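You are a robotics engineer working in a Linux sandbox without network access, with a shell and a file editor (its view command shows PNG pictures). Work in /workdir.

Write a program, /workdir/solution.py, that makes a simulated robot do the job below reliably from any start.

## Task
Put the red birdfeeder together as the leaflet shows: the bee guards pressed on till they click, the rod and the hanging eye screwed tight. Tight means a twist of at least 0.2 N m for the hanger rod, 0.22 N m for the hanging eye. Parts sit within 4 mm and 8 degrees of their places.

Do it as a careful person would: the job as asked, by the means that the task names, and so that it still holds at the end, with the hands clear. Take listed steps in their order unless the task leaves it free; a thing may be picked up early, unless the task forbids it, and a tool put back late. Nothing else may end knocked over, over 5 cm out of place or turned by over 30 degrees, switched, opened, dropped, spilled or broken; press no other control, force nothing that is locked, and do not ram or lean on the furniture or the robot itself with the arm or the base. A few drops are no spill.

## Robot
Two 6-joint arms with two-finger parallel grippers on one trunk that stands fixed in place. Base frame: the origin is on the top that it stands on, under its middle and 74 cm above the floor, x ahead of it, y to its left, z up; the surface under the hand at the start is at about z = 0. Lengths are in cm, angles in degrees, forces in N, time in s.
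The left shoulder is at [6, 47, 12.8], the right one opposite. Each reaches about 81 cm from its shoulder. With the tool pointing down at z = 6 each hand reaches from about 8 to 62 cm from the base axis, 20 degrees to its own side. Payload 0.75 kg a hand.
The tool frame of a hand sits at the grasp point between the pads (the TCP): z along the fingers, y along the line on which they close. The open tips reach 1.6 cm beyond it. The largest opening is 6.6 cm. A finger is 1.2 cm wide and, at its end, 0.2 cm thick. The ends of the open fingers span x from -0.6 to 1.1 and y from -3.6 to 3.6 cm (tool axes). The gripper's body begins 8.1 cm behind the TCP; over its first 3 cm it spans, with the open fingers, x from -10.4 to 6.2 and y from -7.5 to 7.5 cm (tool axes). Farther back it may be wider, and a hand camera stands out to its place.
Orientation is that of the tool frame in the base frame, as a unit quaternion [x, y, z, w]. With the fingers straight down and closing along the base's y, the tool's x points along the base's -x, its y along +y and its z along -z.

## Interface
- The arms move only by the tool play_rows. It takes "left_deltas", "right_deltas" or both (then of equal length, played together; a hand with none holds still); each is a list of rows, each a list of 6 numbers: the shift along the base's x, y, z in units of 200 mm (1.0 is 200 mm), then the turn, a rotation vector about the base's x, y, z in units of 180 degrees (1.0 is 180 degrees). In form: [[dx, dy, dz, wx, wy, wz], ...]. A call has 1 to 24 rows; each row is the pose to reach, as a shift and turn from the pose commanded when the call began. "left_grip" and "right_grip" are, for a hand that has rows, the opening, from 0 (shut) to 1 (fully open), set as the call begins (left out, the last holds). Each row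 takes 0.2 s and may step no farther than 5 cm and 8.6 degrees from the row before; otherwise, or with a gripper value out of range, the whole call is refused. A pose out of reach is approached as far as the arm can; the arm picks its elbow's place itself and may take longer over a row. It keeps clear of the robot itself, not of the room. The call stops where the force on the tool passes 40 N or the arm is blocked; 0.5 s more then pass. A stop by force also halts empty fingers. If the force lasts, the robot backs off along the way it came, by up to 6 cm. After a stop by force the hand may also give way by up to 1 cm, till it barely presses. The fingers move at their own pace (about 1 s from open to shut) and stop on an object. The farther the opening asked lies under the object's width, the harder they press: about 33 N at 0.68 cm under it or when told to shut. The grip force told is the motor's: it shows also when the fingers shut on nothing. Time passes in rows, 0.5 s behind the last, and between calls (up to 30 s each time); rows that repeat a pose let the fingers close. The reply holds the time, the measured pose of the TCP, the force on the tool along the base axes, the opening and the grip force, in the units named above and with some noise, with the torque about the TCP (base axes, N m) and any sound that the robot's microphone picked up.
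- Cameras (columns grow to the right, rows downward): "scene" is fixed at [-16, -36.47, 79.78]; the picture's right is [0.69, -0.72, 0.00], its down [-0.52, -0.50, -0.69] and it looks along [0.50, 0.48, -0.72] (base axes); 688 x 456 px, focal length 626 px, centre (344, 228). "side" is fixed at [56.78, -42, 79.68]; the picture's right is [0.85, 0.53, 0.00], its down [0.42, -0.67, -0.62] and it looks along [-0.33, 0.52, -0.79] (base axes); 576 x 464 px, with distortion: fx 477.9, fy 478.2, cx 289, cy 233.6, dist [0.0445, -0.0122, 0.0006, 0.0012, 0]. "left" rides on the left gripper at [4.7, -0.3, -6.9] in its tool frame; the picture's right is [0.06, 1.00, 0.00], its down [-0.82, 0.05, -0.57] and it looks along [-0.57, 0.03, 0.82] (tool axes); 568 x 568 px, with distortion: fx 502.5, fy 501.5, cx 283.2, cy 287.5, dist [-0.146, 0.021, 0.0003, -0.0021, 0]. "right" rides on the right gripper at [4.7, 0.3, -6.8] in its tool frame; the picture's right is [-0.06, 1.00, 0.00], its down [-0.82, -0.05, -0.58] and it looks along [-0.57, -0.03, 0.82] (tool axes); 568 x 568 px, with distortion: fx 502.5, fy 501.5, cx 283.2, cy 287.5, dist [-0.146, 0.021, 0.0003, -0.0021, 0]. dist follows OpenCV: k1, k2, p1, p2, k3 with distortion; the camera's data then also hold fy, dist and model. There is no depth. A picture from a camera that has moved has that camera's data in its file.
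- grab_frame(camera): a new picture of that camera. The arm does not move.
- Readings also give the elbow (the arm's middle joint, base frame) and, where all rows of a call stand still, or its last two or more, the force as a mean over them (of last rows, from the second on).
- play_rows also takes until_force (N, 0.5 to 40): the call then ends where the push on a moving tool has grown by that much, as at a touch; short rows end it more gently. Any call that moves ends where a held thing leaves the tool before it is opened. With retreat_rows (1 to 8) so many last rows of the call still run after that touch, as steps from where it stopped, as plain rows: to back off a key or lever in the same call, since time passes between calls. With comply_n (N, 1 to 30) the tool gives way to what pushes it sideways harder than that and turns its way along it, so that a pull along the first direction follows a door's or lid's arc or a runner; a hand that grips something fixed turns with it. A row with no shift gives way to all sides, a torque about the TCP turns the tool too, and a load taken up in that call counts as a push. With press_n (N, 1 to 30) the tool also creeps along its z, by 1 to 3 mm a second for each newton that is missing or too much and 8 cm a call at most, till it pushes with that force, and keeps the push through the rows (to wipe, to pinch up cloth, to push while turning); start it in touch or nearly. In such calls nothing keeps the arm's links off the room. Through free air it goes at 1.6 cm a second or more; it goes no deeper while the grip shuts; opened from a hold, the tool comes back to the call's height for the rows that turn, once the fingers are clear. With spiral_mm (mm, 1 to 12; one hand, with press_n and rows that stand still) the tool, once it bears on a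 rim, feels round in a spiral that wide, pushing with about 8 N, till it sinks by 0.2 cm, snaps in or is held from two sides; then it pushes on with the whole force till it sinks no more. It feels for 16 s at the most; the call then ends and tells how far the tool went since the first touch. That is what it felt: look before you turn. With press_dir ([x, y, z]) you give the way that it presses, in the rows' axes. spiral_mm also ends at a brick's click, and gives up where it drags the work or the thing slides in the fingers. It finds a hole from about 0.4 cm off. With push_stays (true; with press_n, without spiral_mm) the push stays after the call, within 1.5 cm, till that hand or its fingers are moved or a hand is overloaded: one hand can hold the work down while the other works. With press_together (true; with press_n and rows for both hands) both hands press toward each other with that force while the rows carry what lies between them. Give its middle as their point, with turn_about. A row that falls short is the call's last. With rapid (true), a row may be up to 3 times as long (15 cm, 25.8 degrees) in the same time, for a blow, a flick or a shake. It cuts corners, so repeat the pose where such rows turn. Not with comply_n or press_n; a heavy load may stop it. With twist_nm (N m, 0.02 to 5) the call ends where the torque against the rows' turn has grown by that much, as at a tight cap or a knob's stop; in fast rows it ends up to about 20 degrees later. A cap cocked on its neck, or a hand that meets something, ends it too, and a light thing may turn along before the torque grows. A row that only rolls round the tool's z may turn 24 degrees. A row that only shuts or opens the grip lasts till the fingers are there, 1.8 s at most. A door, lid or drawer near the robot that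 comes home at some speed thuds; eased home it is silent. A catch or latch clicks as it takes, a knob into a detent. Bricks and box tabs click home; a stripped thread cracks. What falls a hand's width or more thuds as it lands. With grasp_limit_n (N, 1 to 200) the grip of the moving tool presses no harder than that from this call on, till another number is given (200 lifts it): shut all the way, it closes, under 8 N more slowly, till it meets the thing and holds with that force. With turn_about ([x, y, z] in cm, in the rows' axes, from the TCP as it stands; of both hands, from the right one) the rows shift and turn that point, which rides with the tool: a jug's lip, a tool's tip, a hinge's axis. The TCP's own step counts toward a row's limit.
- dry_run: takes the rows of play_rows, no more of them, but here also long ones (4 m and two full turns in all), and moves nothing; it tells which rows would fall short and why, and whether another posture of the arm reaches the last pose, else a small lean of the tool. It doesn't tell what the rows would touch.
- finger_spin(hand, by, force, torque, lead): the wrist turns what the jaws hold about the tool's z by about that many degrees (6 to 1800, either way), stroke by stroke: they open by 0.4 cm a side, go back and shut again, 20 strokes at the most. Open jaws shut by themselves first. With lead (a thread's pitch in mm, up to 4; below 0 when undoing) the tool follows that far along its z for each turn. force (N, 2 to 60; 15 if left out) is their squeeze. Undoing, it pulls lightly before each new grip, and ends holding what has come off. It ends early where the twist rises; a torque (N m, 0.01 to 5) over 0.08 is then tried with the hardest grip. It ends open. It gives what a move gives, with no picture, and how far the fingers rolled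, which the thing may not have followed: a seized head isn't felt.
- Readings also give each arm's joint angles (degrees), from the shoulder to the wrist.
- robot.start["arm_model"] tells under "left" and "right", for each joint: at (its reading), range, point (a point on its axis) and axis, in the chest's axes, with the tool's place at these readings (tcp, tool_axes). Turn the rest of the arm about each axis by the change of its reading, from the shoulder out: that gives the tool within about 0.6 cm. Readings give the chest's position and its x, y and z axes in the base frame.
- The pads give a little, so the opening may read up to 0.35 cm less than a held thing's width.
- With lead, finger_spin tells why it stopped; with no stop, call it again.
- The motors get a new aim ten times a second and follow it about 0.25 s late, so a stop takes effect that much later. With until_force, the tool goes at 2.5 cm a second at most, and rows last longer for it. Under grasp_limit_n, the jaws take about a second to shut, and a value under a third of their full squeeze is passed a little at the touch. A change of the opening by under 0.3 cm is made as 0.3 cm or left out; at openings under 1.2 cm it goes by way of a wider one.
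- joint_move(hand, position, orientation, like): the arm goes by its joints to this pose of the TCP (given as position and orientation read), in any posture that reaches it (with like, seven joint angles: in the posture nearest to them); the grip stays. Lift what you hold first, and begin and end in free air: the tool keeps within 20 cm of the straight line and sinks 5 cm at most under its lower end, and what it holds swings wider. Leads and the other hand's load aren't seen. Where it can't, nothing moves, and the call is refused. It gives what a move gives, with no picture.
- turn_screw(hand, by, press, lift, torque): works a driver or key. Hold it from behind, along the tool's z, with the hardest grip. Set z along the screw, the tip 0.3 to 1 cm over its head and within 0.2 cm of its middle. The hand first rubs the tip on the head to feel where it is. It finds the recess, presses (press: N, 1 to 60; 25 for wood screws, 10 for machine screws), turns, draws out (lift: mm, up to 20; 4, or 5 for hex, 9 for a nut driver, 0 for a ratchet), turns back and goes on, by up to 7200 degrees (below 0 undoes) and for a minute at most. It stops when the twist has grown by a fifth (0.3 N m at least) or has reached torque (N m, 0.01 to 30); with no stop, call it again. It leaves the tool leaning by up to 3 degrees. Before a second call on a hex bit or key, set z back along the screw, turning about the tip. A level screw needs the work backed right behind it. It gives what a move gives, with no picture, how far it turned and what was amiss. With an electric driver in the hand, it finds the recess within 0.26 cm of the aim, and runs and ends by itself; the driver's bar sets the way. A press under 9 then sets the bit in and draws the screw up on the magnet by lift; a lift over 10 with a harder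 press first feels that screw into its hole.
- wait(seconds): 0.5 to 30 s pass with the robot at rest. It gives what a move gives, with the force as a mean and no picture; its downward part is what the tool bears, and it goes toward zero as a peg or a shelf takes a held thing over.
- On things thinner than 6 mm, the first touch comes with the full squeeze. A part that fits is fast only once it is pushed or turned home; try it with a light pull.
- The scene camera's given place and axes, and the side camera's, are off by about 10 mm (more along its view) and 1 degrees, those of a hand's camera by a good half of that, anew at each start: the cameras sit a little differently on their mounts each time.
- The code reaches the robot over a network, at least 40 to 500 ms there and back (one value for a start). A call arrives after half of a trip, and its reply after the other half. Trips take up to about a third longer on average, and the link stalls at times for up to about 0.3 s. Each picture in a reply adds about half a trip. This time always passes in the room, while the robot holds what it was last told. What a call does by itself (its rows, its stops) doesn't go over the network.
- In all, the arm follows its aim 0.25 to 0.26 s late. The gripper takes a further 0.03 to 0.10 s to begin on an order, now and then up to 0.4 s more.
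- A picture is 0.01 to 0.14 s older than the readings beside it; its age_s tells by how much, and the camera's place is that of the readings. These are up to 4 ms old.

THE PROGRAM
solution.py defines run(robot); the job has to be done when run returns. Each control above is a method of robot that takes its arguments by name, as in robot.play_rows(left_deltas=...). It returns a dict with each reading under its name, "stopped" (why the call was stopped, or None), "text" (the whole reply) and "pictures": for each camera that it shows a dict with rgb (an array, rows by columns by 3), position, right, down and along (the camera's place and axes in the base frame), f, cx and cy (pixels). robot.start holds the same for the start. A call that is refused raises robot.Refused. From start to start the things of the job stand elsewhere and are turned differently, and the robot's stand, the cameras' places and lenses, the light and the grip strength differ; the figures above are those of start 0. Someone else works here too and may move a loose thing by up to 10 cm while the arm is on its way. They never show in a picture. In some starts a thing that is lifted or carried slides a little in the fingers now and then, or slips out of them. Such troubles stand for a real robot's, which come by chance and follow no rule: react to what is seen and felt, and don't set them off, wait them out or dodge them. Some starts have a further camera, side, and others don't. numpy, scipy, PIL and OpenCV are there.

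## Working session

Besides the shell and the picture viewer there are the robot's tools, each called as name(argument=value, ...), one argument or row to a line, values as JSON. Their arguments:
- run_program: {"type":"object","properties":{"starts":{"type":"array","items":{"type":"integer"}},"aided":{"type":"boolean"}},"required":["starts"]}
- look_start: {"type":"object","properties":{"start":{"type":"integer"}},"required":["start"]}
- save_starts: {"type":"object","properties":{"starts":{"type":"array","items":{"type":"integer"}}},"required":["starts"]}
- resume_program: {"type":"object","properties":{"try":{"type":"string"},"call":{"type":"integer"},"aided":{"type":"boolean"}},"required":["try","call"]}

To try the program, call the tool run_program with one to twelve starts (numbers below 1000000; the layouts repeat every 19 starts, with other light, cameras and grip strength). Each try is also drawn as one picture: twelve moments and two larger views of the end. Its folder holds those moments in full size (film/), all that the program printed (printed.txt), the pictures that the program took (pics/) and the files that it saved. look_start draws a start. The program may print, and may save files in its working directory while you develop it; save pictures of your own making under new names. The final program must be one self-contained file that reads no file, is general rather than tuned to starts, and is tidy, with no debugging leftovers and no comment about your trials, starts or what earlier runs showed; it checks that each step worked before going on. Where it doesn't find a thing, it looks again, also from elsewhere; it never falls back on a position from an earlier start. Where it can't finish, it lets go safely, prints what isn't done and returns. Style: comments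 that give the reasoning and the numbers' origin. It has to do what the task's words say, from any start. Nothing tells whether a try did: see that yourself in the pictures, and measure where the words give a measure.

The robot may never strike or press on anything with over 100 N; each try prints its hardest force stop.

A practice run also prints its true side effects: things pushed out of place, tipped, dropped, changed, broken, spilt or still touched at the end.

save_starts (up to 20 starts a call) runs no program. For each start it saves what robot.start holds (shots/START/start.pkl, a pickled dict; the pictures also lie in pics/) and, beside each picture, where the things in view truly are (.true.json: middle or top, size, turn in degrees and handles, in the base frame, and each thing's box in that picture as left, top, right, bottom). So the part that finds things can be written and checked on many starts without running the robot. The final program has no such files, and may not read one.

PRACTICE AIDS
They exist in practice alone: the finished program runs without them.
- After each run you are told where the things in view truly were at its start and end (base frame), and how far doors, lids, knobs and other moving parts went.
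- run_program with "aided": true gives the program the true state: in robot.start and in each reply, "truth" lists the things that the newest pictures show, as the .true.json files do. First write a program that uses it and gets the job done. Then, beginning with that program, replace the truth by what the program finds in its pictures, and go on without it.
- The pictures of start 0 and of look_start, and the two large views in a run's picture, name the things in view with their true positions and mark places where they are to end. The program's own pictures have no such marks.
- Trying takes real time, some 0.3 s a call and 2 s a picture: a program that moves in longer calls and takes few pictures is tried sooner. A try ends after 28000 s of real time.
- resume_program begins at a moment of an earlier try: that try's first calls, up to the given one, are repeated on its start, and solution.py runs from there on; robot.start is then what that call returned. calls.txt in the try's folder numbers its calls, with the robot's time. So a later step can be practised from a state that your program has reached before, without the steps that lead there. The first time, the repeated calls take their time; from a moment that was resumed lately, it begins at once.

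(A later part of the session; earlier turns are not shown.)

View /workdir/dev/out/a.png

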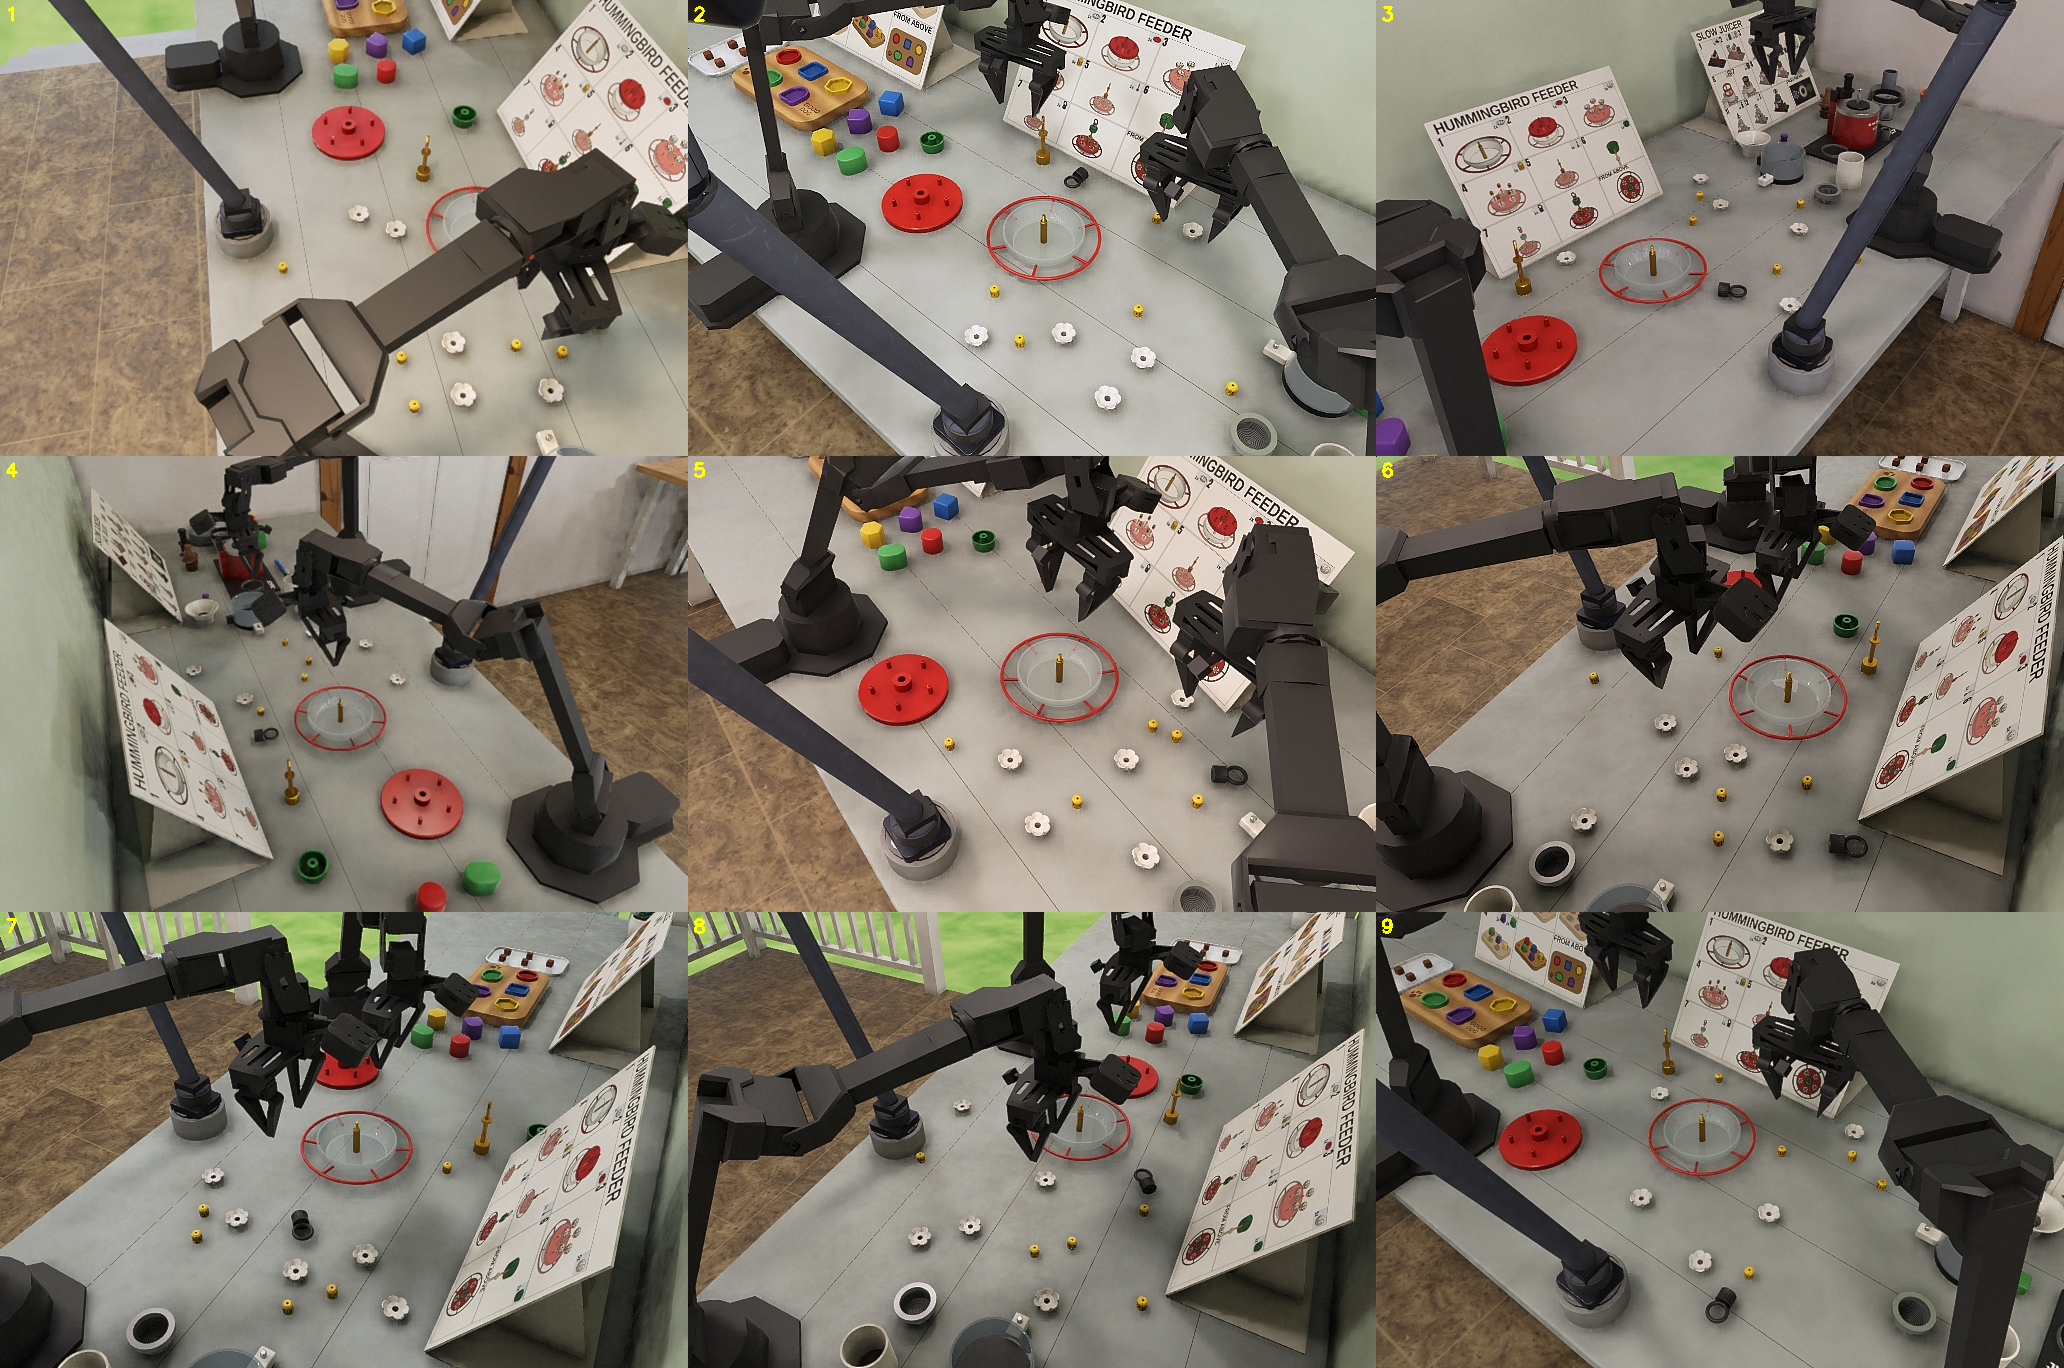

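View /workdir/dev/out/b.png

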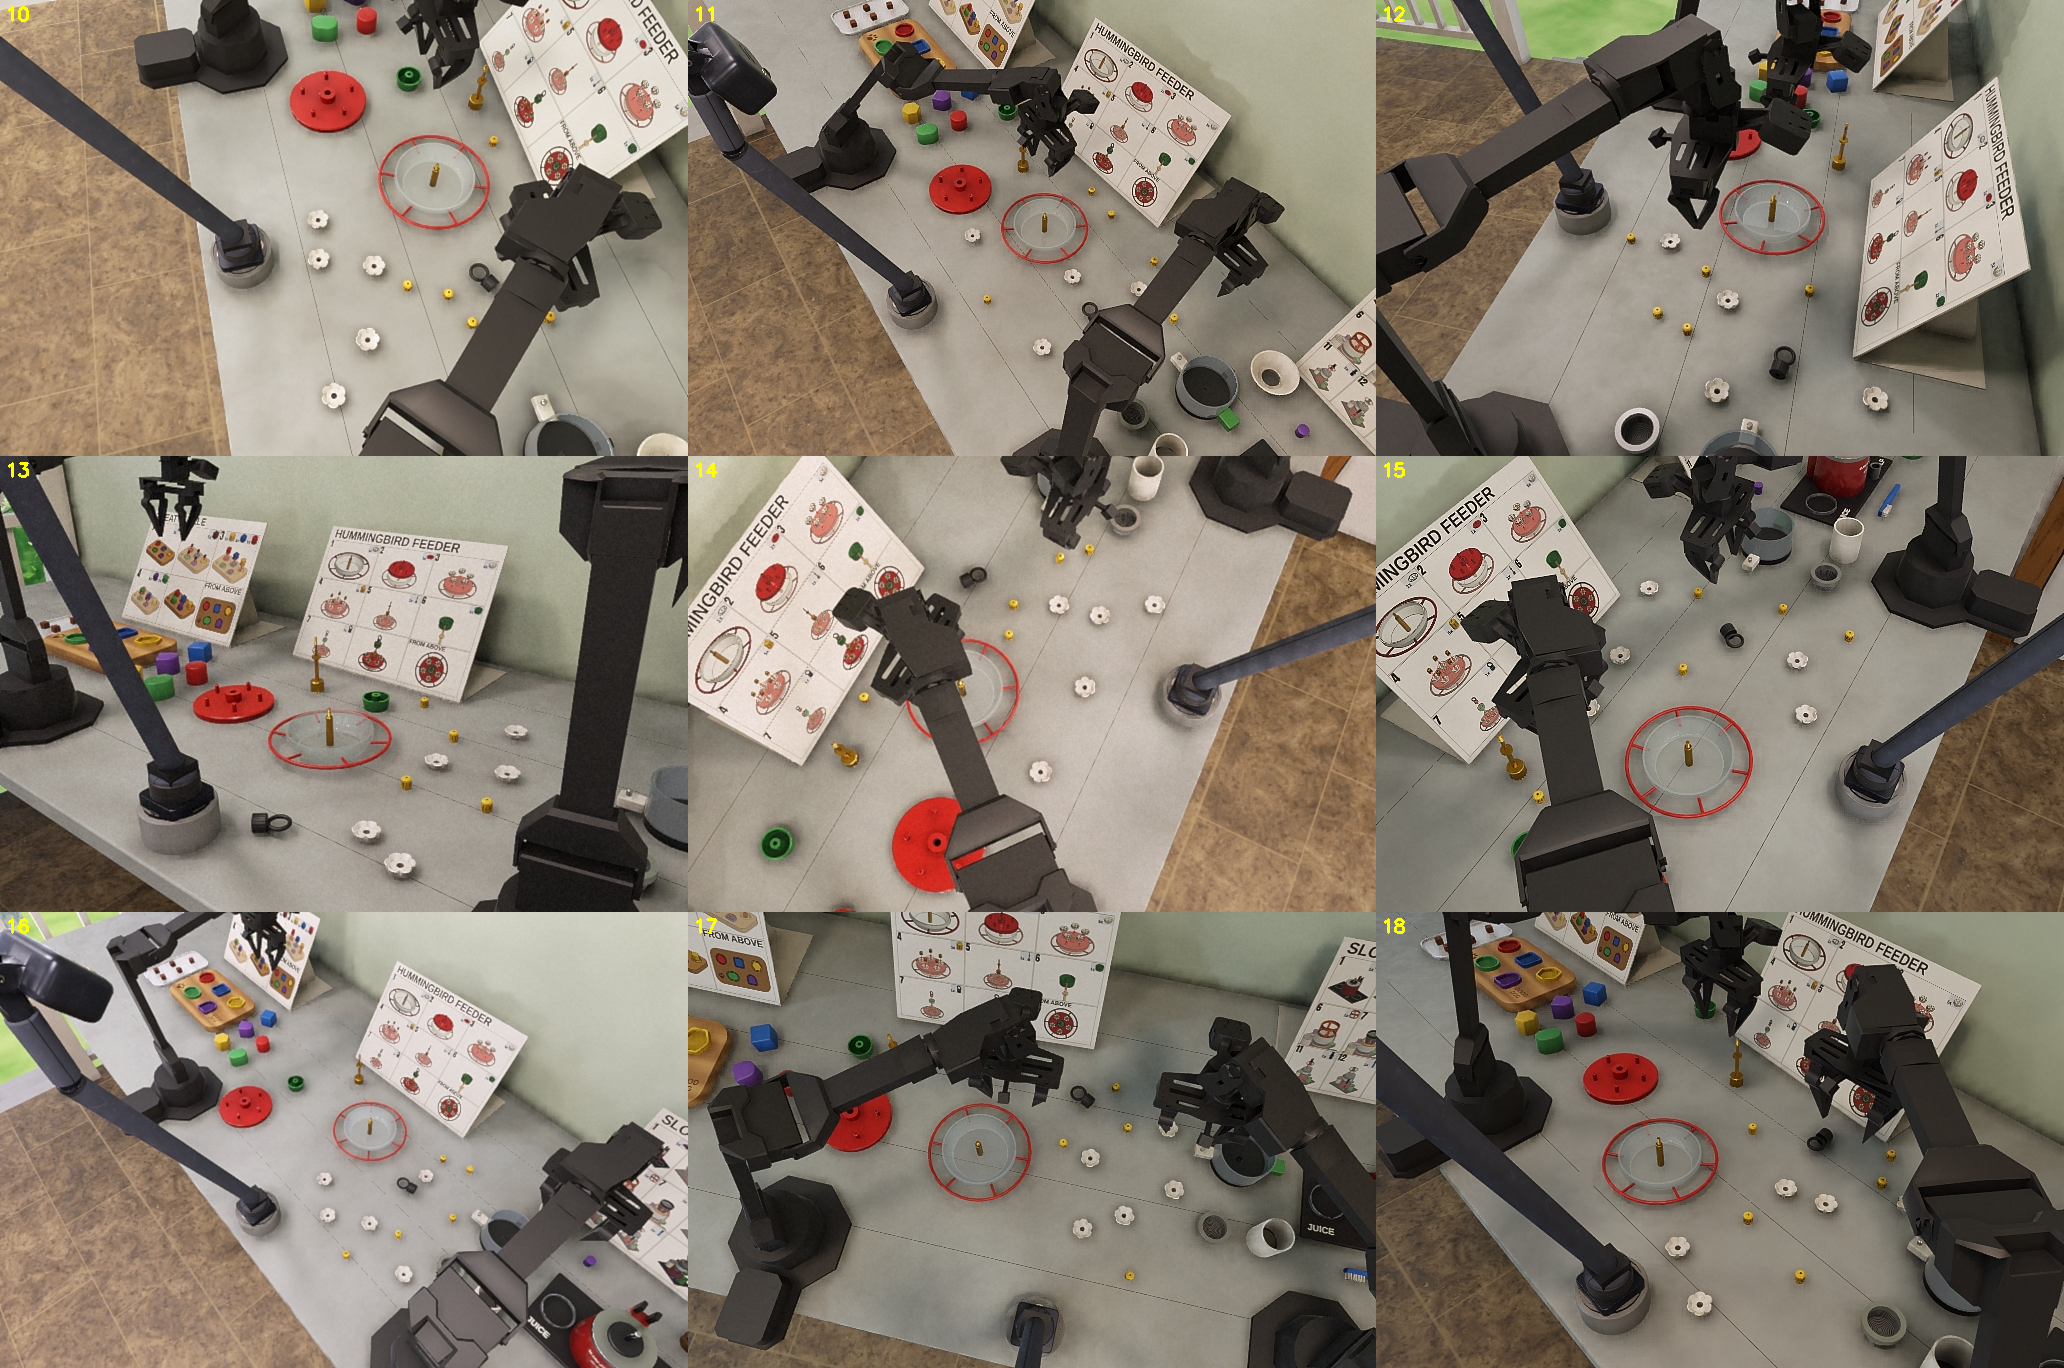

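```bash
cd /workdir; cat > dev/tab.py <<'E'
import json,glob,pickle,numpy as np
for s in range(19):
    th={}
    for f in glob.glob(f'shots/{s}/pics/*.true.json'):
        for t in json.load(open(f))['things']:
            th[(t['name'],tuple(t['centre']))]=t
    d=pickle.load(open(f'shots/{s}/start.pkl','rb'))
    print('START',s,list(d['pictures']), 'L',d['left_position'],'R',d['right_position'], 'sh',d['arm_model']['left']['point'][1], d['chest position'])
    by={}
    for (n,c),t in th.items(): by.setdefault(n,[]).append(t)
    for n in ['nectar dish','feeder cover','hanger rod','ant moat','hanging eye']:
        for t in by.pop(n,[]): print('  ',n,t['centre'],t['size'],t['yaw'],t['tilt'],end=';')
    print()
    for n in ['feeder flower','bee guard']:
        print('  ',n,[tuple(t['centre'][:2]) for t in by.get(n,[])], set((tuple(t['size']),t['tilt']) for t in by.get(n,[]))); by.pop(n,0)
    print('   other',[(n,t['centre']) for n in by for t in by[n]])
E
python3 dev/tab.py
```

```text
START 0 ['scene', 'right', 'left', 'side'] L [31.82, 15.48, 27.62] R [33.75, -9.6, 21.52] sh [6.0, 47.0, 0.0] [0.0, -0.01, 12.79]
   nectar dish [28.1, 19.8, 3.4] [20.0, 20.0, 6.8] -5.0 0;   feeder cover [35.0, 43.7, 1.5] [14.9, 14.9, 2.9] 90.0 0;   hanger rod [46.8, 28.6, 5.5] [2.7, 2.6, 11.0] 54.0 0;   ant moat [51.4, 45.4, 1.3] [5.0, 5.0, 2.6] 118.0 0;   hanging eye [39.7, 3.8, 1.2] [3.6, 2.5, 5.2] 116.0 90;
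   feeder flower [(19.9, 4.1), (53.5, -11.8), (40.1, -12.5), (46.6, -3.1), (38.8, -5.3)] {((3.5, 3.3, 1.3), 0)}
   bee guard [(31.4, 5.7), (18.1, -3.0), (26.8, -13.6), (42.7, -19.5), (32.5, -10.8)] {((1.5, 1.5, 1.7), 0)}
   other [('foam sieve', [24.0, -28.0, 1.4])]
START 1 ['scene', 'right', 'left', 'side'] L [39.56, 46.87, 26.39] R [33.81, -36.06, 26.99] sh [6.0, 47.0, 0.0] [0.02, -0.01, 12.78]
   nectar dish [41.0, -7.7, 3.4] [20.0, 20.0, 6.8] -95.0 0;   feeder cover [22.6, 21.8, 1.5] [14.9, 14.9, 2.9] 22.0 0;   hanger rod [34.4, 7.5, 5.5] [2.7, 2.6, 11.0] 72.0 0;   ant moat [46.5, 21.0, 1.3] [5.0, 5.0, 2.6] -180.0 0;   hanging eye [51.2, -27.9, 1.2] [3.6, 2.5, 5.2] -84.0 90;
   feeder flower [(30.1, -27.3), (42.0, -37.2), (29.1, -35.6), (26.4, -4.3), (20.6, 0.4)] {((3.5, 3.3, 1.3), 0)}
   bee guard [(21.7, -35.8), (5.8, -8.5), (21.7, -28.2), (46.0, -31.8), (39.5, -29.4)] {((1.5, 1.5, 1.7), 0)}
   other [('blue square cover', [42.5, 46.5, 1.9])]
START 2 ['scene', 'right', 'left', 'side'] L [40.12, 26.56, 21.53] R [34.15, -8.06, 21.4] sh [6.0, 47.0, 0.0] [0.01, 0.0, 12.78]
   nectar dish [33.9, 16.2, 3.4] [20.0, 20.0, 6.8] -91.0 0;   feeder cover [26.8, 39.5, 1.5] [14.9, 14.9, 2.9] 95.0 0;   hanger rod [50.5, 30.4, 5.5] [2.7, 2.6, 11.0] 114.0 0;   ant moat [39.5, 50.4, 1.3] [5.0, 5.0, 2.6] 84.0 0;   hanging eye [49.3, 21.4, 1.2] [3.6, 2.5, 5.2] -89.0 90;
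   feeder flower [(12.1, 11.0), (25.2, -10.2), (21.0, 1.3), (16.6, -10.1), (52.3, -2.3)] {((3.5, 3.3, 1.3), 0)}
   bee guard [(29.2, -22.4), (15.7, 5.5), (20.2, 14.9), (31.9, -4.8), (50.9, 4.2)] {((1.5, 1.5, 1.7), 0)}
   other [('birdfeeder leaflet', [64.7, 24.5, 13.3])]
START 3 ['scene', 'right', 'left', 'side'] L [39.45, 46.85, 20.18] R [27.55, -31.56, 33.17] sh [6.0, 47.0, 0.0] [0.0, 0.01, 12.79]
   nectar dish [34.0, -3.0, 3.4] [20.0, 20.0, 6.8] -90.0 0;   feeder cover [35.4, 23.6, 1.5] [14.9, 14.9, 2.9] 17.0 0;   hanger rod [48.6, 15.0, 5.5] [2.7, 2.6, 11.0] 119.0 0;   ant moat [58.4, 25.6, 1.3] [5.0, 5.0, 2.6] 166.0 0;   hanging eye [19.1, -7.8, 1.2] [3.6, 2.5, 5.2] -59.0 90;
   feeder flower [(21.4, -32.7), (50.9, -36.1), (39.9, -29.9), (49.8, 4.4), (9.3, -11.2)] {((3.5, 3.3, 1.3), 0)}
   bee guard [(26.8, -41.4), (46.0, -30.0), (17.1, -18.4), (7.3, -31.3), (40.2, -21.2)] {((1.5, 1.5, 1.7), 0)}
   other [('blue square cover', [42.5, 46.5, 1.9])]
START 4 ['scene', 'right', 'left', 'side'] L [34.57, 6.52, 21.34] R [39.54, -30.82, 21.61] sh [6.0, 47.0, 0.0] [-0.0, 0.01, 12.8]
   nectar dish [31.3, 5.5, 3.4] [20.0, 20.0, 6.8] -94.0 0;   feeder cover [25.7, 30.6, 1.5] [14.9, 14.9, 2.9] 74.0 0;   hanger rod [47.2, 20.8, 5.5] [2.7, 2.6, 11.0] 106.0 0;   ant moat [48.3, 35.3, 1.3] [5.0, 5.0, 2.6] 144.0 0;   hanging eye [47.1, 4.1, 1.2] [3.6, 2.5, 5.2] -100.0 90;
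   feeder flower [(25.5, -27.9), (14.5, -17.7), (13.6, -1.8), (57.6, -23.4), (48.7, -8.6)] {((3.5, 3.3, 1.3), 0)}
   bee guard [(33.7, -10.9), (16.3, -31.8), (30.7, -16.6), (33.6, -26.6), (46.4, -3.4)] {((1.5, 1.5, 1.7), 0)}
   other [('juicing bowl', [39.5, -41.4, 3.1])]
START 5 ['scene', 'right', 'left', 'side'] L [28.34, 5.16, 26.96] R [30.78, -17.28, 26.79] sh [6.0, 47.0, 0.0] [-0.01, -0.02, 12.79]
   nectar dish [33.2, 13.1, 3.4] [20.0, 20.0, 6.8] -90.0 0;   feeder cover [11.1, 26.6, 1.5] [14.9, 14.9, 2.9] -36.0 0;   hanger rod [46.9, 34.8, 5.5] [2.7, 2.6, 11.0] 84.0 0;   ant moat [43.0, 52.0, 1.3] [5.0, 5.0, 2.6] 32.0 0;   hanging eye [42.1, -16.9, 1.2] [3.6, 2.5, 5.2] 49.0 90;
   feeder flower [(31.7, -5.8), (14.5, -6.9), (46.8, -2.2), (17.5, 4.4), (23.6, -19.1)] {((3.5, 3.3, 1.3), 0)}
   bee guard [(21.3, -7.1), (35.3, -17.1), (11.5, 12.3), (39.3, -3.4), (40.9, -7.0)] {((1.5, 1.5, 1.7), 0)}
   other [('foam sieve', [24.0, -28.0, 1.4])]
START 6 ['scene', 'right', 'left', 'side'] L [35.13, 3.09, 21.42] R [33.78, -24.63, 26.72] sh [6.0, 47.0, 0.0] [-0.0, 0.0, 12.8]
   nectar dish [38.1, -0.2, 3.4] [20.0, 20.0, 6.8] 177.0 0;   feeder cover [16.9, 23.0, 1.5] [14.9, 14.9, 2.9] -18.0 0;   hanger rod [47.7, 13.7, 5.5] [2.7, 2.6, 11.0] 119.0 0;   ant moat [40.1, 22.4, 1.3] [5.0, 5.0, 2.6] 128.0 0;   hanging eye [56.8, -21.7, 1.2] [3.6, 2.5, 5.2] 110.0 90;
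   feeder flower [(48.3, -25.3), (23.1, -14.6), (36.1, -14.9), (22.9, -35.3), (30.8, -20.8)] {((3.5, 3.3, 1.3), 0)}
   bee guard [(22.1, 4.8), (47.8, -14.6), (40.8, -28.9), (6.2, -11.5), (37.7, -22.4)] {((1.5, 1.5, 1.7), 0)}
   other [('birdfeeder leaflet', [64.8, 4.5, 13.3])]
START 7 ['scene', 'right', 'left', 'side'] L [34.23, 8.19, 21.39] R [31.37, -16.09, 24.67] sh [6.0, 47.0, 0.0] [-0.01, -0.0, 12.8]
   nectar dish [29.7, 6.8, 3.4] [20.0, 20.0, 6.8] -99.0 0;   feeder cover [14.9, 29.4, 1.5] [14.9, 14.9, 2.9] -18.0 0;   hanger rod [48.9, 17.8, 5.5] [2.7, 2.6, 11.0] 98.0 0;   ant moat [57.3, 25.4, 1.3] [5.0, 5.0, 2.6] 153.0 0;   hanging eye [31.1, -13.7, 1.2] [3.6, 2.5, 5.2] 41.0 90;
   feeder flower [(11.9, -10.9), (41.9, -13.5), (21.2, -16.6), (49.4, -19.5), (34.5, -20.6)] {((3.5, 3.3, 1.3), 0)}
   bee guard [(18.0, -22.4), (45.5, 9.9), (36.7, -26.2), (40.7, -21.2), (15.5, -17.8)] {((1.5, 1.5, 1.7), 0)}
   other [('foam sieve', [24.0, -38.0, 1.4])]
START 8 ['scene', 'right', 'left', 'side'] L [33.97, 24.41, 23.61] R [34.23, -7.84, 21.42] sh [6.0, 47.0, 0.0] [0.01, 0.01, 12.8]
   nectar dish [30.3, 17.9, 3.4] [20.0, 20.0, 6.8] -84.0 0;   feeder cover [32.6, 38.9, 1.5] [14.9, 14.9, 2.9] -98.0 0;   hanger rod [45.7, 28.9, 5.5] [2.7, 2.6, 11.0] 84.0 0;   ant moat [46.6, 41.4, 1.3] [5.0, 5.0, 2.6] -151.0 0;   hanging eye [46.0, 10.0, 1.2] [3.6, 2.5, 5.2] -143.0 90;
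   feeder flower [(17.3, -17.6), (23.4, -12.2), (30.1, 2.5), (40.2, -18.9), (5.8, 13.8)] {((3.5, 3.3, 1.3), 0)}
   bee guard [(39.6, -8.0), (34.9, -12.0), (52.7, -13.3), (6.8, -2.5), (47.9, 3.4)] {((1.5, 1.5, 1.7), 0)}
   other [('foam sieve', [24.0, -28.0, 1.4])]
START 9 ['scene', 'right', 'left', 'side'] L [30.36, 18.2, 29.63] R [33.15, -11.78, 21.45] sh [6.0, 47.0, 0.0] [0.02, -0.01, 12.81]
   nectar dish [34.0, 7.0, 3.4] [20.0, 20.0, 6.8] -90.0 0;   feeder cover [16.2, 30.8, 1.5] [14.9, 14.9, 2.9] 164.0 0;   hanger rod [45.8, 25.3, 5.5] [2.7, 2.6, 11.0] 104.0 0;   ant moat [36.2, 37.0, 1.3] [5.0, 5.0, 2.6] 83.0 0;   hanging eye [8.9, -15.8, 1.2] [3.6, 2.5, 5.2] -84.0 90;
   feeder flower [(16.8, 6.5), (27.0, -12.3), (52.5, -14.6), (13.2, -8.9), (38.6, 21.4)] {((3.5, 3.3, 1.3), 0)}
   bee guard [(46.7, -17.2), (43.8, -24.3), (40.2, -6.4), (16.1, -15.9), (49.9, 15.1)] {((1.5, 1.5, 1.7), 0)}
   other [('foam sieve', [24.0, -38.0, 1.4])]
START 10 ['scene', 'right', 'left', 'side'] L [33.46, 11.44, 26.35] R [35.97, -21.15, 21.53] sh [6.0, 47.0, 0.0] [0.0, 0.01, 12.8]
   nectar dish [35.2, 6.5, 3.4] [20.0, 20.0, 6.8] -84.0 0;   feeder cover [21.4, 29.8, 1.5] [14.9, 14.9, 2.9] -46.0 0;   hanger rod [49.0, 21.9, 5.5] [2.7, 2.6, 11.0] 116.0 0;   ant moat [38.0, 30.6, 1.3] [5.0, 5.0, 2.6] -105.0 0;   hanging eye [37.4, -12.7, 1.2] [3.6, 2.5, 5.2] -155.0 90;
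   feeder flower [(16.4, -18.4), (12.1, -3.1), (13.6, 4.2), (9.3, -25.4), (20.7, -6.5)] {((3.5, 3.3, 1.3), 0)}
   bee guard [(31.0, -14.2), (25.1, -11.2), (49.0, 12.5), (45.2, -21.9), (33.1, -19.8)] {((1.5, 1.5, 1.7), 0)}
   other [('foam sieve', [24.0, -38.0, 1.4])]
START 11 ['scene', 'right', 'left', 'side'] L [34.98, 4.44, 21.35] R [41.3, -36.07, 26.23] sh [6.0, 47.0, 0.0] [-0.01, -0.02, 12.79]
   nectar dish [34.0, 2.0, 3.4] [20.0, 20.0, 6.8] -90.0 0;   feeder cover [23.8, 23.1, 1.5] [14.9, 14.9, 2.9] 74.0 0;   hanger rod [40.0, 20.8, 5.5] [2.7, 2.6, 11.0] 80.0 0;   ant moat [46.7, 39.4, 1.3] [5.0, 5.0, 2.6] 13.0 0;   hanging eye [30.4, -21.3, 1.2] [3.6, 2.5, 5.2] 171.0 90;
   feeder flower [(19.3, 9.3), (32.1, -11.9), (42.2, -22.0), (51.6, -25.1), (17.6, -22.3)] {((3.5, 3.3, 1.3), 0)}
   bee guard [(49.5, -18.2), (13.9, -6.8), (49.7, 5.5), (44.0, -31.3), (49.4, -2.7)] {((1.5, 1.5, 1.7), 0)}
   other [('juicing bowl', [39.5, -46.3, 3.1])]
START 12 ['scene', 'right', 'left', 'side'] L [34.18, 8.83, 23.89] R [29.14, -20.08, 28.74] sh [6.0, 47.0, 0.0] [-0.01, -0.0, 12.78]
   nectar dish [34.7, 7.0, 3.4] [20.0, 20.0, 6.8] -93.0 0;   feeder cover [21.1, 29.9, 1.5] [14.9, 14.9, 2.9] 160.0 0;   hanger rod [45.6, 26.1, 5.5] [2.7, 2.6, 11.0] 108.0 0;   ant moat [37.7, 40.2, 1.3] [5.0, 5.0, 2.6] -38.0 0;   hanging eye [41.3, -22.5, 1.2] [3.6, 2.5, 5.2] 169.0 90;
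   feeder flower [(19.9, 12.0), (17.9, -3.1), (32.9, -29.3), (30.9, -13.4), (55.0, -25.4)] {((3.5, 3.3, 1.3), 0)}
   bee guard [(10.8, -4.0), (43.7, -8.2), (25.9, -20.3), (20.4, -18.4), (25.9, -8.2)] {((1.5, 1.5, 1.7), 0)}
   other [('birdfeeder leaflet', [61.6, 1.6, 13.3])]
START 13 ['scene', 'right', 'left', 'side'] L [39.63, 46.87, 28.46] R [39.35, -41.1, 29.13] sh [6.0, 47.0, 0.0] [0.01, -0.0, 12.79]
   nectar dish [28.7, -1.3, 3.4] [20.0, 20.0, 6.8] -5.0 0;   feeder cover [30.4, 22.8, 1.5] [14.9, 14.9, 2.9] 103.0 0;   hanger rod [44.7, 14.8, 5.5] [2.7, 2.6, 11.0] 104.0 0;   ant moat [45.0, 1.2, 1.3] [5.0, 5.0, 2.6] -68.0 0;   hanging eye [7.0, -9.5, 1.2] [3.6, 2.5, 5.2] 38.0 90;
   feeder flower [(10.2, -26.8), (33.3, -18.2), (49.2, -23.8), (36.2, -28.2), (13.0, -19.9)] {((3.5, 3.3, 1.3), 0)}
   bee guard [(30.3, -36.8), (25.7, -17.7), (42.1, -16.3), (50.4, -5.7), (27.3, -29.3)] {((1.5, 1.5, 1.7), 0)}
   other [('blue square cover', [42.5, 46.5, 1.9])]
START 14 ['scene', 'right', 'left', 'side'] L [35.81, 21.52, 21.54] R [27.13, -9.45, 21.49] sh [6.0, 47.0, 0.0] [-0.0, -0.0, 12.81]
   nectar dish [35.5, 16.4, 3.4] [20.0, 20.0, 6.8] -89.0 0;   feeder cover [26.9, 40.7, 1.5] [14.9, 14.9, 2.9] 35.0 0;   hanger rod [46.9, 35.0, 5.5] [2.7, 2.6, 11.0] 122.0 0;   ant moat [49.7, 52.0, 1.3] [5.0, 5.0, 2.6] -100.0 0;   hanging eye [44.3, -4.6, 1.2] [3.6, 2.5, 5.2] -34.0 90;
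   feeder flower [(12.0, -14.2), (27.7, -6.4), (16.9, 6.1), (17.3, 23.0), (20.1, -7.8)] {((3.5, 3.3, 1.3), 0)}
   bee guard [(35.3, -2.8), (27.6, -19.7), (31.9, -15.5), (33.3, 3.0), (50.4, 24.7)] {((1.5, 1.5, 1.7), 0)}
   other [('foam sieve', [24.0, -28.0, 1.4])]
START 15 ['scene', 'right', 'left', 'side'] L [35.85, 21.37, 21.59] R [32.67, -13.03, 21.55] sh [6.0, 47.0, 0.0] [0.0, -0.0, 12.79]
   nectar dish [25.9, 9.6, 3.4] [20.0, 20.0, 6.8] -106.0 0;   feeder cover [23.5, 33.0, 1.5] [14.9, 14.9, 2.9] 10.0 0;   hanger rod [48.1, 23.9, 5.5] [2.7, 2.6, 11.0] 78.0 0;   ant moat [37.8, 32.9, 1.3] [5.0, 5.0, 2.6] 94.0 0;   hanging eye [32.2, -15.9, 1.2] [3.6, 2.5, 5.2] -123.0 90;
   feeder flower [(13.8, -7.4), (20.0, -17.1), (52.3, -19.1), (47.5, -2.7), (45.5, 9.2)] {((3.5, 3.3, 1.3), 0)}
   bee guard [(36.4, -5.6), (42.3, 25.8), (27.7, -27.0), (14.3, -27.0), (43.5, -22.7)] {((1.5, 1.5, 1.7), 0)}
   other [('foam sieve', [24.0, -38.0, 1.4])]
START 16 ['scene', 'right', 'left', 'side'] L [39.63, 46.84, 28.76] R [33.35, -48.08, 29.41] sh [6.0, 47.0, 0.0] [-0.0, 0.0, 12.8]
   nectar dish [36.4, 1.0, 3.4] [20.0, 20.0, 6.8] -75.0 0;   feeder cover [16.4, 30.8, 1.5] [14.9, 14.9, 2.9] 18.0 0;   hanger rod [47.0, 17.2, 5.5] [2.7, 2.6, 11.0] 51.0 0;   ant moat [31.9, 27.9, 1.3] [5.0, 5.0, 2.6] -172.0 0;   hanging eye [31.9, -17.0, 1.2] [3.6, 2.5, 5.2] -167.0 90;
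   feeder flower [(17.9, -2.4), (12.2, -10.6), (37.6, -18.4), (18.2, -18.6), (15.7, -32.2)] {((3.5, 3.3, 1.3), 0)}
   bee guard [(21.4, -24.8), (9.1, -20.6), (47.4, -24.3), (44.8, -17.6), (34.0, -30.3)] {((1.5, 1.5, 1.7), 0)}
   other [('red round cover', [34.0, 47.5, 1.9])]
START 17 ['scene', 'right', 'left', 'side'] L [33.41, 11.51, 21.53] R [31.3, -16.37, 26.84] sh [6.0, 47.0, 0.0] [-0.01, -0.0, 12.81]
   nectar dish [28.8, 17.2, 3.4] [20.0, 20.0, 6.8] -88.0 0;   feeder cover [30.7, 43.5, 1.5] [14.9, 14.9, 2.9] 13.0 0;   hanger rod [44.3, 38.2, 5.5] [2.7, 2.6, 11.0] 122.0 0;   ant moat [45.2, 46.8, 1.3] [5.0, 5.0, 2.6] -103.0 0;   hanging eye [44.8, 0.5, 1.2] [3.6, 2.5, 5.2] 150.0 90;
   feeder flower [(18.7, -4.8), (29.8, -20.2), (32.4, -3.7), (22.9, -11.9), (41.9, -17.4)] {((3.5, 3.3, 1.3), 0)}
   bee guard [(12.4, -14.6), (34.3, 2.0), (50.0, 20.6), (48.4, -5.9), (40.3, -9.6)] {((1.5, 1.5, 1.7), 0)}
   other [('foam sieve', [24.0, -28.0, 1.4])]
START 18 ['scene', 'right', 'left', 'side'] L [37.05, 19.29, 21.6] R [33.54, -10.54, 21.56] sh [6.0, 47.0, 0.0] [0.0, 0.0, 12.8]
   nectar dish [21.1, 15.8, 3.4] [20.0, 20.0, 6.8] 10.0 0;   feeder cover [29.7, 39.1, 1.5] [14.9, 14.9, 2.9] -116.0 0;   hanger rod [45.8, 22.7, 5.5] [2.7, 2.6, 11.0] 57.0 0;   ant moat [57.9, 45.4, 1.3] [5.0, 5.0, 2.6] -63.0 0;   hanging eye [44.7, 0.5, 1.2] [3.6, 2.5, 5.2] -85.0 90;
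   feeder flower [(44.5, -18.3), (32.5, -2.7), (8.2, -8.7), (12.0, 0.6), (34.9, -9.2)] {((3.5, 3.3, 1.3), 0)}
   bee guard [(45.3, -12.7), (51.6, -10.0), (21.9, -15.2), (23.8, -2.7), (38.5, 11.0)] {((1.5, 1.5, 1.7), 0)}
   other [('foam sieve', [24.0, -28.0, 1.4])]
```

```bash
cd /workdir; cat > solution.py <<'E'
import numpy as np, pickle, time
from scipy.spatial.transform import Rotation as Rot
def Rz(a): return Rot.from_euler('z',a,degrees=True)
DOWN=Rot.from_quat([0,1,0,0])
class Arm:
    def __init__(s,robot,side):
        s.r=robot; s.side=side; s.last=robot.start
        s.p=np.array(robot.start[side+'_position'],float); s.R=Rot.from_quat(robot.start[side+'_orientation'])
    def go(s,p,R=None,grip=None,step=3.0,hold=0,**kw):
        R=s.R if R is None else R
        p=np.array(p,float)
        while True:
            d=p-s.p; w=(R*s.R.inv()).as_rotvec(degrees=True)
            n=max(1,int(np.ceil(max(np.linalg.norm(d)/step,np.linalg.norm(w)/8))))
            m=min(n,24-hold)
            rows=[list(d*(k+1)/n/20)+list(w*(k+1)/n/180) for k in range(m)]
            rows+=[rows[-1]]*hold
            a={s.side+'_deltas':rows}
            if grip is not None: a[s.side+'_grip']=grip
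            o=s.r.play_rows(**a,**kw); s.last=o
            s.p=s.p+d*m/n; s.R=Rot.from_rotvec(w*m/n,degrees=True)*s.R
            print('GO',s.side,s.p.round(2),o[s.side+'_position'],(Rot.from_quat(o[s.side+'_orientation'])*s.R.inv()).as_rotvec(degrees=True).round(2),o[s.side+'_ft_force'],o['stopped'],o['clock'],list(o.get('pictures',{})))
            if m==n or o['stopped']: return o
def run(robot):
    L=Arm(robot,'left'); 
    T={t['name']:t for t in robot.start['truth']}
    print(robot.start['truth'])
    print([k for k in dir(robot) if not k.startswith('_')])
    o=L.go([38,22,28],DOWN)
    print(o['text'])
    print(o.keys())
    # leaflet
    o=L.go([42,22,26],Rot.from_euler('y',-25,degrees=True)*DOWN)
    o=robot.grab_frame(camera='left')
    print(o['text']); print(o.keys())
    for p in ([46,30,26],[46,14,26]):
        L.go(p); robot.grab_frame(camera='left')
    L.go([40,22,26],DOWN)
    for n,h in (('nectar dish',14),('feeder cover',8),('ant moat',7),('hanger rod',16)):
        c=T[n]['centre']
        L.go([c[0],c[1],22],DOWN)
        L.go([c[0],c[1],h],DOWN); robot.grab_frame(camera='left')
        L.go([c[0],c[1],22],DOWN)
    L.go([30,40,24],DOWN)
    R=Arm(robot,'right')
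    for c in ([39.7,3.8],[38.8,-5.3],[32.5,-10.8]):
        R.go([c[0],c[1],12],DOWN)
        R.go([c[0],c[1],5],DOWN); robot.grab_frame(camera='right')
        R.go([c[0],c[1],12],DOWN)
E
```

```text
(no output)
```

run_program(
  starts=[0],
  aided=true,
)

```text
start 0: the program ran to its end; ended at 48 s after 37 calls; force stops 0; side effects: none; picture: runs/003_start0/film.png
truly, at the start (base frame, cm): nectar dish middle [28.1, 19.8, 3.4], turned -5.0 degrees; feeder cover middle [35.0, 43.7, 1.5], turned 90.0 degrees; feeder flower middle [19.9, 4.1, 0.7], turned -106.0 degrees; feeder flower middle [53.5, -11.8, 0.7], turned -121.0 degrees; feeder flower middle [40.1, -12.5, 0.7], turned -47.0 degrees; feeder flower middle [46.6, -3.1, 0.7], turned -19.0 degrees; feeder flower middle [38.8, -5.3, 0.7], turned -101.0 degrees; ant moat middle [51.4, 45.4, 1.3], turned 118.0 degrees; bee guard middle [31.4, 5.7, 0.9], turned -106.0 degrees; bee guard middle [18.1, -3.0, 0.9], turned -1.0 degrees; bee guard middle [26.8, -13.6, 0.9], turned -170.0 degrees; bee guard middle [42.7, -19.5, 0.9], turned 169.0 degrees; bee guard middle [32.5, -10.8, 0.9], turned -152.0 degrees; hanger rod middle [46.8, 28.6, 5.5], turned 54.0 degrees; hanging eye middle [39.7, 3.8, 1.2], turned 116.0 degrees; foam sieve middle [24.0, -28.0, 1.4], turned -90.0 degrees
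truly, at the end (base frame, cm): nectar dish middle [28.1, 19.8, 3.4], turned -5.0 degrees; feeder cover middle [35.0, 43.7, 1.5], turned 90.0 degrees; feeder flower middle [19.9, 4.1, 0.7], turned -106.0 degrees; feeder flower middle [53.5, -11.8, 0.7], turned -121.0 degrees; feeder flower middle [40.1, -12.5, 0.7], turned -47.0 degrees; feeder flower middle [46.6, -3.1, 0.7], turned -19.0 degrees; feeder flower middle [38.8, -5.3, 0.7], turned -101.0 degrees; ant moat middle [51.4, 45.4, 1.3], turned 118.0 degrees; bee guard middle [31.4, 5.7, 0.9], turned -106.0 degrees; bee guard middle [18.1, -3.0, 0.9], turned -1.0 degrees; bee guard middle [26.8, -13.6, 0.9], turned -170.0 degrees; bee guard middle [42.7, -19.5, 0.9], turned 169.0 degrees; bee guard middle [32.5, -10.8, 0.9], turned -152.0 degrees; hanger rod middle [46.8, 28.6, 5.5], turned 54.0 degrees; hanging eye middle [39.7, 3.8, 1.2], turned 116.0 degrees; foam sieve middle [24.0, -28.0, 1.4], turned -90.0 degrees
.9 []
taken
dict_keys(['stopped', 'text', 'taken', 'truth', 'pictures'])
GO left [46. 30. 26.] [46.17, 29.97, 25.66] [-0.2   0.76 -0.16] [3.4, -2.1, 1.0] None 4.7 []
GO left [46. 14. 26.] [45.75, 14.16, 25.86] [ 0.06  0.51 -0.81] [-2.4, 3.3, -2.0] None 7.1 []
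GO left [40. 22. 26.] [40.31, 21.65, 25.49] [0.23 0.11 0.11] [3.1, -3.5, 1.6] None 9.2 []
GO left [28.1 19.8 22. ] [28.21, 19.77, 21.77] [ 0.23  0.34 -0.34] [2.6, -1.8, 1.1] None 10.9 []
GO left [28.1 19.8 14. ] [27.84, 20.12, 14.6] [-0.46 -0.34 -0.11] [0.6, -0.1, 1.5] None 12.3 []
GO left [28.1 19.8 22. ] [27.92, 20.0, 21.47] [ 0.69  0.57 -0.11] [0.1, 0.1, -0.8] None 14.1 []
GO left [35.  43.7 22. ] [34.67, 43.76, 22.17] [-0.69  0.23  0.23] [-0.9, -0.2, -0.7] None 16.7 []
GO left [35.  43.7  8. ] [34.97, 43.8, 8.78] [-0.8  -0.46  0.11] [-0.8, -0.5, 1.9] None 18.5 []
GO left [35.  43.7 22. ] [34.81, 43.72, 21.73] [-0.8   1.03  0.  ] [0.1, 0.3, -1.5] None 20.7 []
GO left [51.4 45.4 22. ] [50.85, 45.05, 21.96] [-0.92  0.46  0.11] [-4.9, -0.4, -1.6] None 22.7 []
GO left [51.4 45.4  7. ] [51.16, 45.21, 7.25] [-0.8  -0.11  0.  ] [0.9, -1.4, 0.9] None 24.5 []
GO left [51.4 45.4 22. ] [51.32, 45.25, 20.85] [-0.8   1.49 -0.34] [0.1, 0.3, -1.2] None 26.7 []
GO left [46.8 28.6 22. ] [46.67, 28.68, 21.78] [-0.34  0.69 -0.34] [-1.8, 1.2, -2.0] None 28.7 []
GO left [46.8 28.6 16. ] [46.78, 28.66, 16.06] [-0.69  0.11  0.  ] [1.6, -0.2, 1.4] None 29.9 []
GO left [46.8 28.6 22. ] [46.77, 28.64, 21.95] [-0.46  0.34 -0.23] [-2.6, 2.9, -1.3] None 31.5 []
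GO left [30. 40. 24.] [30.17, 39.73, 24.14] [-0.69 -0.11  0.11] [2.2, -0.2, 1.6] None 33.7 []
GO right [39.7  3.8 12. ] [37.83, -0.56, 14.62] [-0.46  0.34  0.34] [-1.0, -1.9, 0.1] None 35.5 []
GO right [39.7  3.8  5. ] [37.64, -0.84, 6.64] [-1.26  0.92  0.34] [4.5, 7.6, -0.1] None 36.9 []
GO right [39.7  3.8 12. ] [37.82, -0.54, 14.78] [-0.23  0.23  0.34] [-1.3, -3.0, 0.3] None 38.7 []
GO right [38.8 -5.3 12. ] [36.83, -9.28, 14.22] [-0.69  0.69  0.23] [3.1, 3.6, 0.7] None 40.4 []
GO right [38.8 -5.3  5. ] [36.77, -9.37, 8.5] [ 0.46 -0.23  0.46] [0.7, 0.3, 1.7] None 41.7 []
GO right [38.8 -5.3 12. ] [36.59, -9.54, 13.77] [-1.26  1.26  0.46] [0.3, -0.6, -0.7] None 43.5 []
GO right [ 32.5 -10.8  12. ] [30.7, -14.92, 14.62] [-0.46  0.46  0.46] [2.2, 3.0, 0.5] None 44.9 []
GO right [ 32.5 -10.8   5. ] [30.68, -14.96, 8.57] [ 0.34 -0.23  0.34] [1.2, 1.0, 1.1] None 46.3 []
GO right [ 32.5 -10.8  12. ] [30.28, -15.42, 14.47] [-1.03  0.92  0.34] [-0.8, -0.2, -1.3] None 48.1 []
```

```bash
cd /workdir; head -c 6000 runs/003_start0/printed.txt | tail -c 3600; ls runs/003_start0 runs/003_start0/pics; cat runs/003_start0/calls.txt | cut -c1-200 | head -12
```

```text
force: 0.0
left_joint angles: [37.9, 11.1, 0.0, 67.0, 0.0, 102.7, 38.0]
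left_elbow: [15.2, 39.89, 41.11]
right_position: [33.74, -9.56, 21.51]
right_orientation: [-0.004, 1.0, -0.006, -0.006]
right_ft_force: [2.7, 1.4, 1.4]
right_ft_torque: [-0.06, 0.03, -0.02]
right_grip_width: 6.6
right_finger_force: 0.0
right_joint angles: [53.4, 22.8, 0.0, 60.8, 0.2, 97.4, 52.9]
right_elbow: [16.21, -33.2, 38.11]
left joints allow a turn about the tool's z of: [210.0, -130.0]
chest position: [0.0, -0.01, 12.79]
chest axes: [[1.0, 0.0, 0.0], [0.0, 1.0, 0.0], [0.0, 0.0, 1.0]]
dict_keys(['stopped', 'text', 'clock', 'left_position', 'left_orientation', 'left_ft_force', 'left_ft_torque', 'left_grip_width', 'left_finger_force', 'left_joint angles', 'left_elbow', 'right_position', 'right_orientation', 'right_ft_force', 'right_ft_torque', 'right_grip_width', 'right_finger_force', 'right_joint angles', 'right_elbow', "left joints allow a turn about the tool's z of", 'chest position', 'chest axes', 'truth', 'pictures'])
GO left [42. 22. 26.] [42.13, 21.98, 25.52] [ 0.1   1.23 -0.45] [2.7, -1.8, 1.2] None 2.9 []
taken
dict_keys(['stopped', 'text', 'taken', 'truth', 'pictures'])
GO left [46. 30. 26.] [46.17, 29.97, 25.66] [-0.2   0.76 -0.16] [3.4, -2.1, 1.0] None 4.7 []
GO left [46. 14. 26.] [45.75, 14.16, 25.86] [ 0.06  0.51 -0.81] [-2.4, 3.3, -2.0] None 7.1 []
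GO left [40. 22. 26.] [40.31, 21.65, 25.49] [0.23 0.11 0.11] [3.1, -3.5, 1.6] None 9.2 []
GO left [28.1 19.8 22. ] [28.21, 19.77, 21.77] [ 0.23  0.34 -0.34] [2.6, -1.8, 1.1] None 10.9 []
GO left [28.1 19.8 14. ] [27.84, 20.12, 14.6] [-0.46 -0.34 -0.11] [0.6, -0.1, 1.5] None 12.3 []
GO left [28.1 19.8 22. ] [27.92, 20.0, 21.47] [ 0.69  0.57 -0.11] [0.1, 0.1, -0.8] None 14.1 []
GO left [35.  43.7 22. ] [34.67, 43.76, 22.17] [-0.69  0.23  0.23] [-0.9, -0.2, -0.7] None 16.7 []
GO left [35.  43.7  8. ] [34.97, 43.8, 8.78] [-0.8  -0.46  0.11] [-0.8, -0.5, 1.9] None 18.5 []
GO left [35.  43.7 22. ] [34.81, 43.72, 21.73] [-0.8   1.03  0.  ] [0.1, 0.3, -1.5] None 20.7 []
GO left [51.4 45.4 22. ] [50.85, 45.05, 21.96] [-0.92  0.46  0.11] [-4.9, -0.4, -1.6] None 22.7 []
GO left [51.4 45.4  7. ] [51.16, 45.21, 7.25] [-0.8  -0.11  0.  ] [0.9, -1.4, 0.9] None 24.5 []
GO left [51.4 45.4 22. ] [51.32, 45.25, 20.85] [-0.8   1.49 -0.34] [0.1, 0.3, -1.2] None 26.7 []
GO left [46.8 28.6 22. ] [46.67, 28.68, 21.78] [-0.34  0.69 -0.34] [-1.8, 1.2, -2.0] None 28.7 []
GO left [46.8 28.6 16. ] [46.78, 28.66, 16.06] [-0.69  0.11  0.  ] [1.6, -0.2, 1.4] None 29.9 []
GO left [46.8 28.6 22. ] [46.77, 28.64, 21.95] [-0.46  0.34 -0.23] [-2.6, 2.9, -1.3] None 31.5 []
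GO left [30. 40. 24.] [30.17, 39.73, 24.14] [-0.69 -0.11  0.11] [2.2, -0.2, 1.6] None 33.7 []
GO right [39.7  3.8 12. ] [37.83, -0.56, 14.62] [-0.46  0.34  0.34] [-1.0, -1.9, 0.1] None 35.5 []
GO right [39.7  3.8  5. ] [37.64, -0.84, 6.64] [-1.26  0.92  0.34] [4.5, 7.6, -0.1] None 36.9 []
GO right [39.7  3.8 12. ] [37.82, -0.54, 14.78] [-0.23  0.23  0.34] [-1.3, -3.0, 0.3] None 38.7 []
GO right [38.8 -5.3 12. ] [36.83, -9.28, 14.22] [-0.69  0.69  0.23] [3.1, 3.6, 0.7] None 40.4 []
GO right [38.8 -5.3  5. ] [36.77, -9.37, 8.5] [ 0.46 -0.23  0.46] [0.7, 0.3, 1.7] None 41.7 []
GO right [38.8 -5.3 12. ] [36.59, -9.54, 13.77] [-1.26  1.26  0.46] [0.3, -0.6, -0.7] None 43.5 []
GO right [ 32.5 -10.8  12. ] [30.7, -14.92, 14.62] [-0.46  0.46  0.46] [2.2, 3.0, 0.5] None 44.9 []
GO right [ 32.5 -10.8   5. ] [30.68, -14.96, 8.57] [ 0.34 -0.23  0.34] [1.2, 1.0, 1.1] None 46.3 []
GO right [ 32.5 -10.8  12. ] [30.28, -15.42, 14.47] [-1.03  0.92  0.34] [-0.8, -0.2, -1.3] None 48.1 []
runs/003_start0:
calls.txt
film
film.png
pics
printed.txt
solution.py

runs/003_start0/pics:
000_left.json
000_left.png
000_right.json
000_right.png
000_scene.json
000_scene.png
000_side.json
000_side.png
003_left.json
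003_left.png
005_left.json
005_left.png
008_left.json
008_left.png
013_left.json
013_left.png
018_left.json
018_left.png
023_left.json
023_left.png
028_left.json
028_left.png
034_right.json
034_right.png
039_right.json
039_right.png
043_right.json
043_right.png
1 1.3 s play_rows
2 2.9 s play_rows
3 3.2 s grab_frame
4 4.7 s play_rows
5 5.0 s grab_frame
6 7.1 s play_rows
7 7.4 s grab_frame
8 9.2 s play_rows
9 10.9 s play_rows
10 12.3 s play_rows
11 12.6 s grab_frame
12 14.1 s play_rows
```

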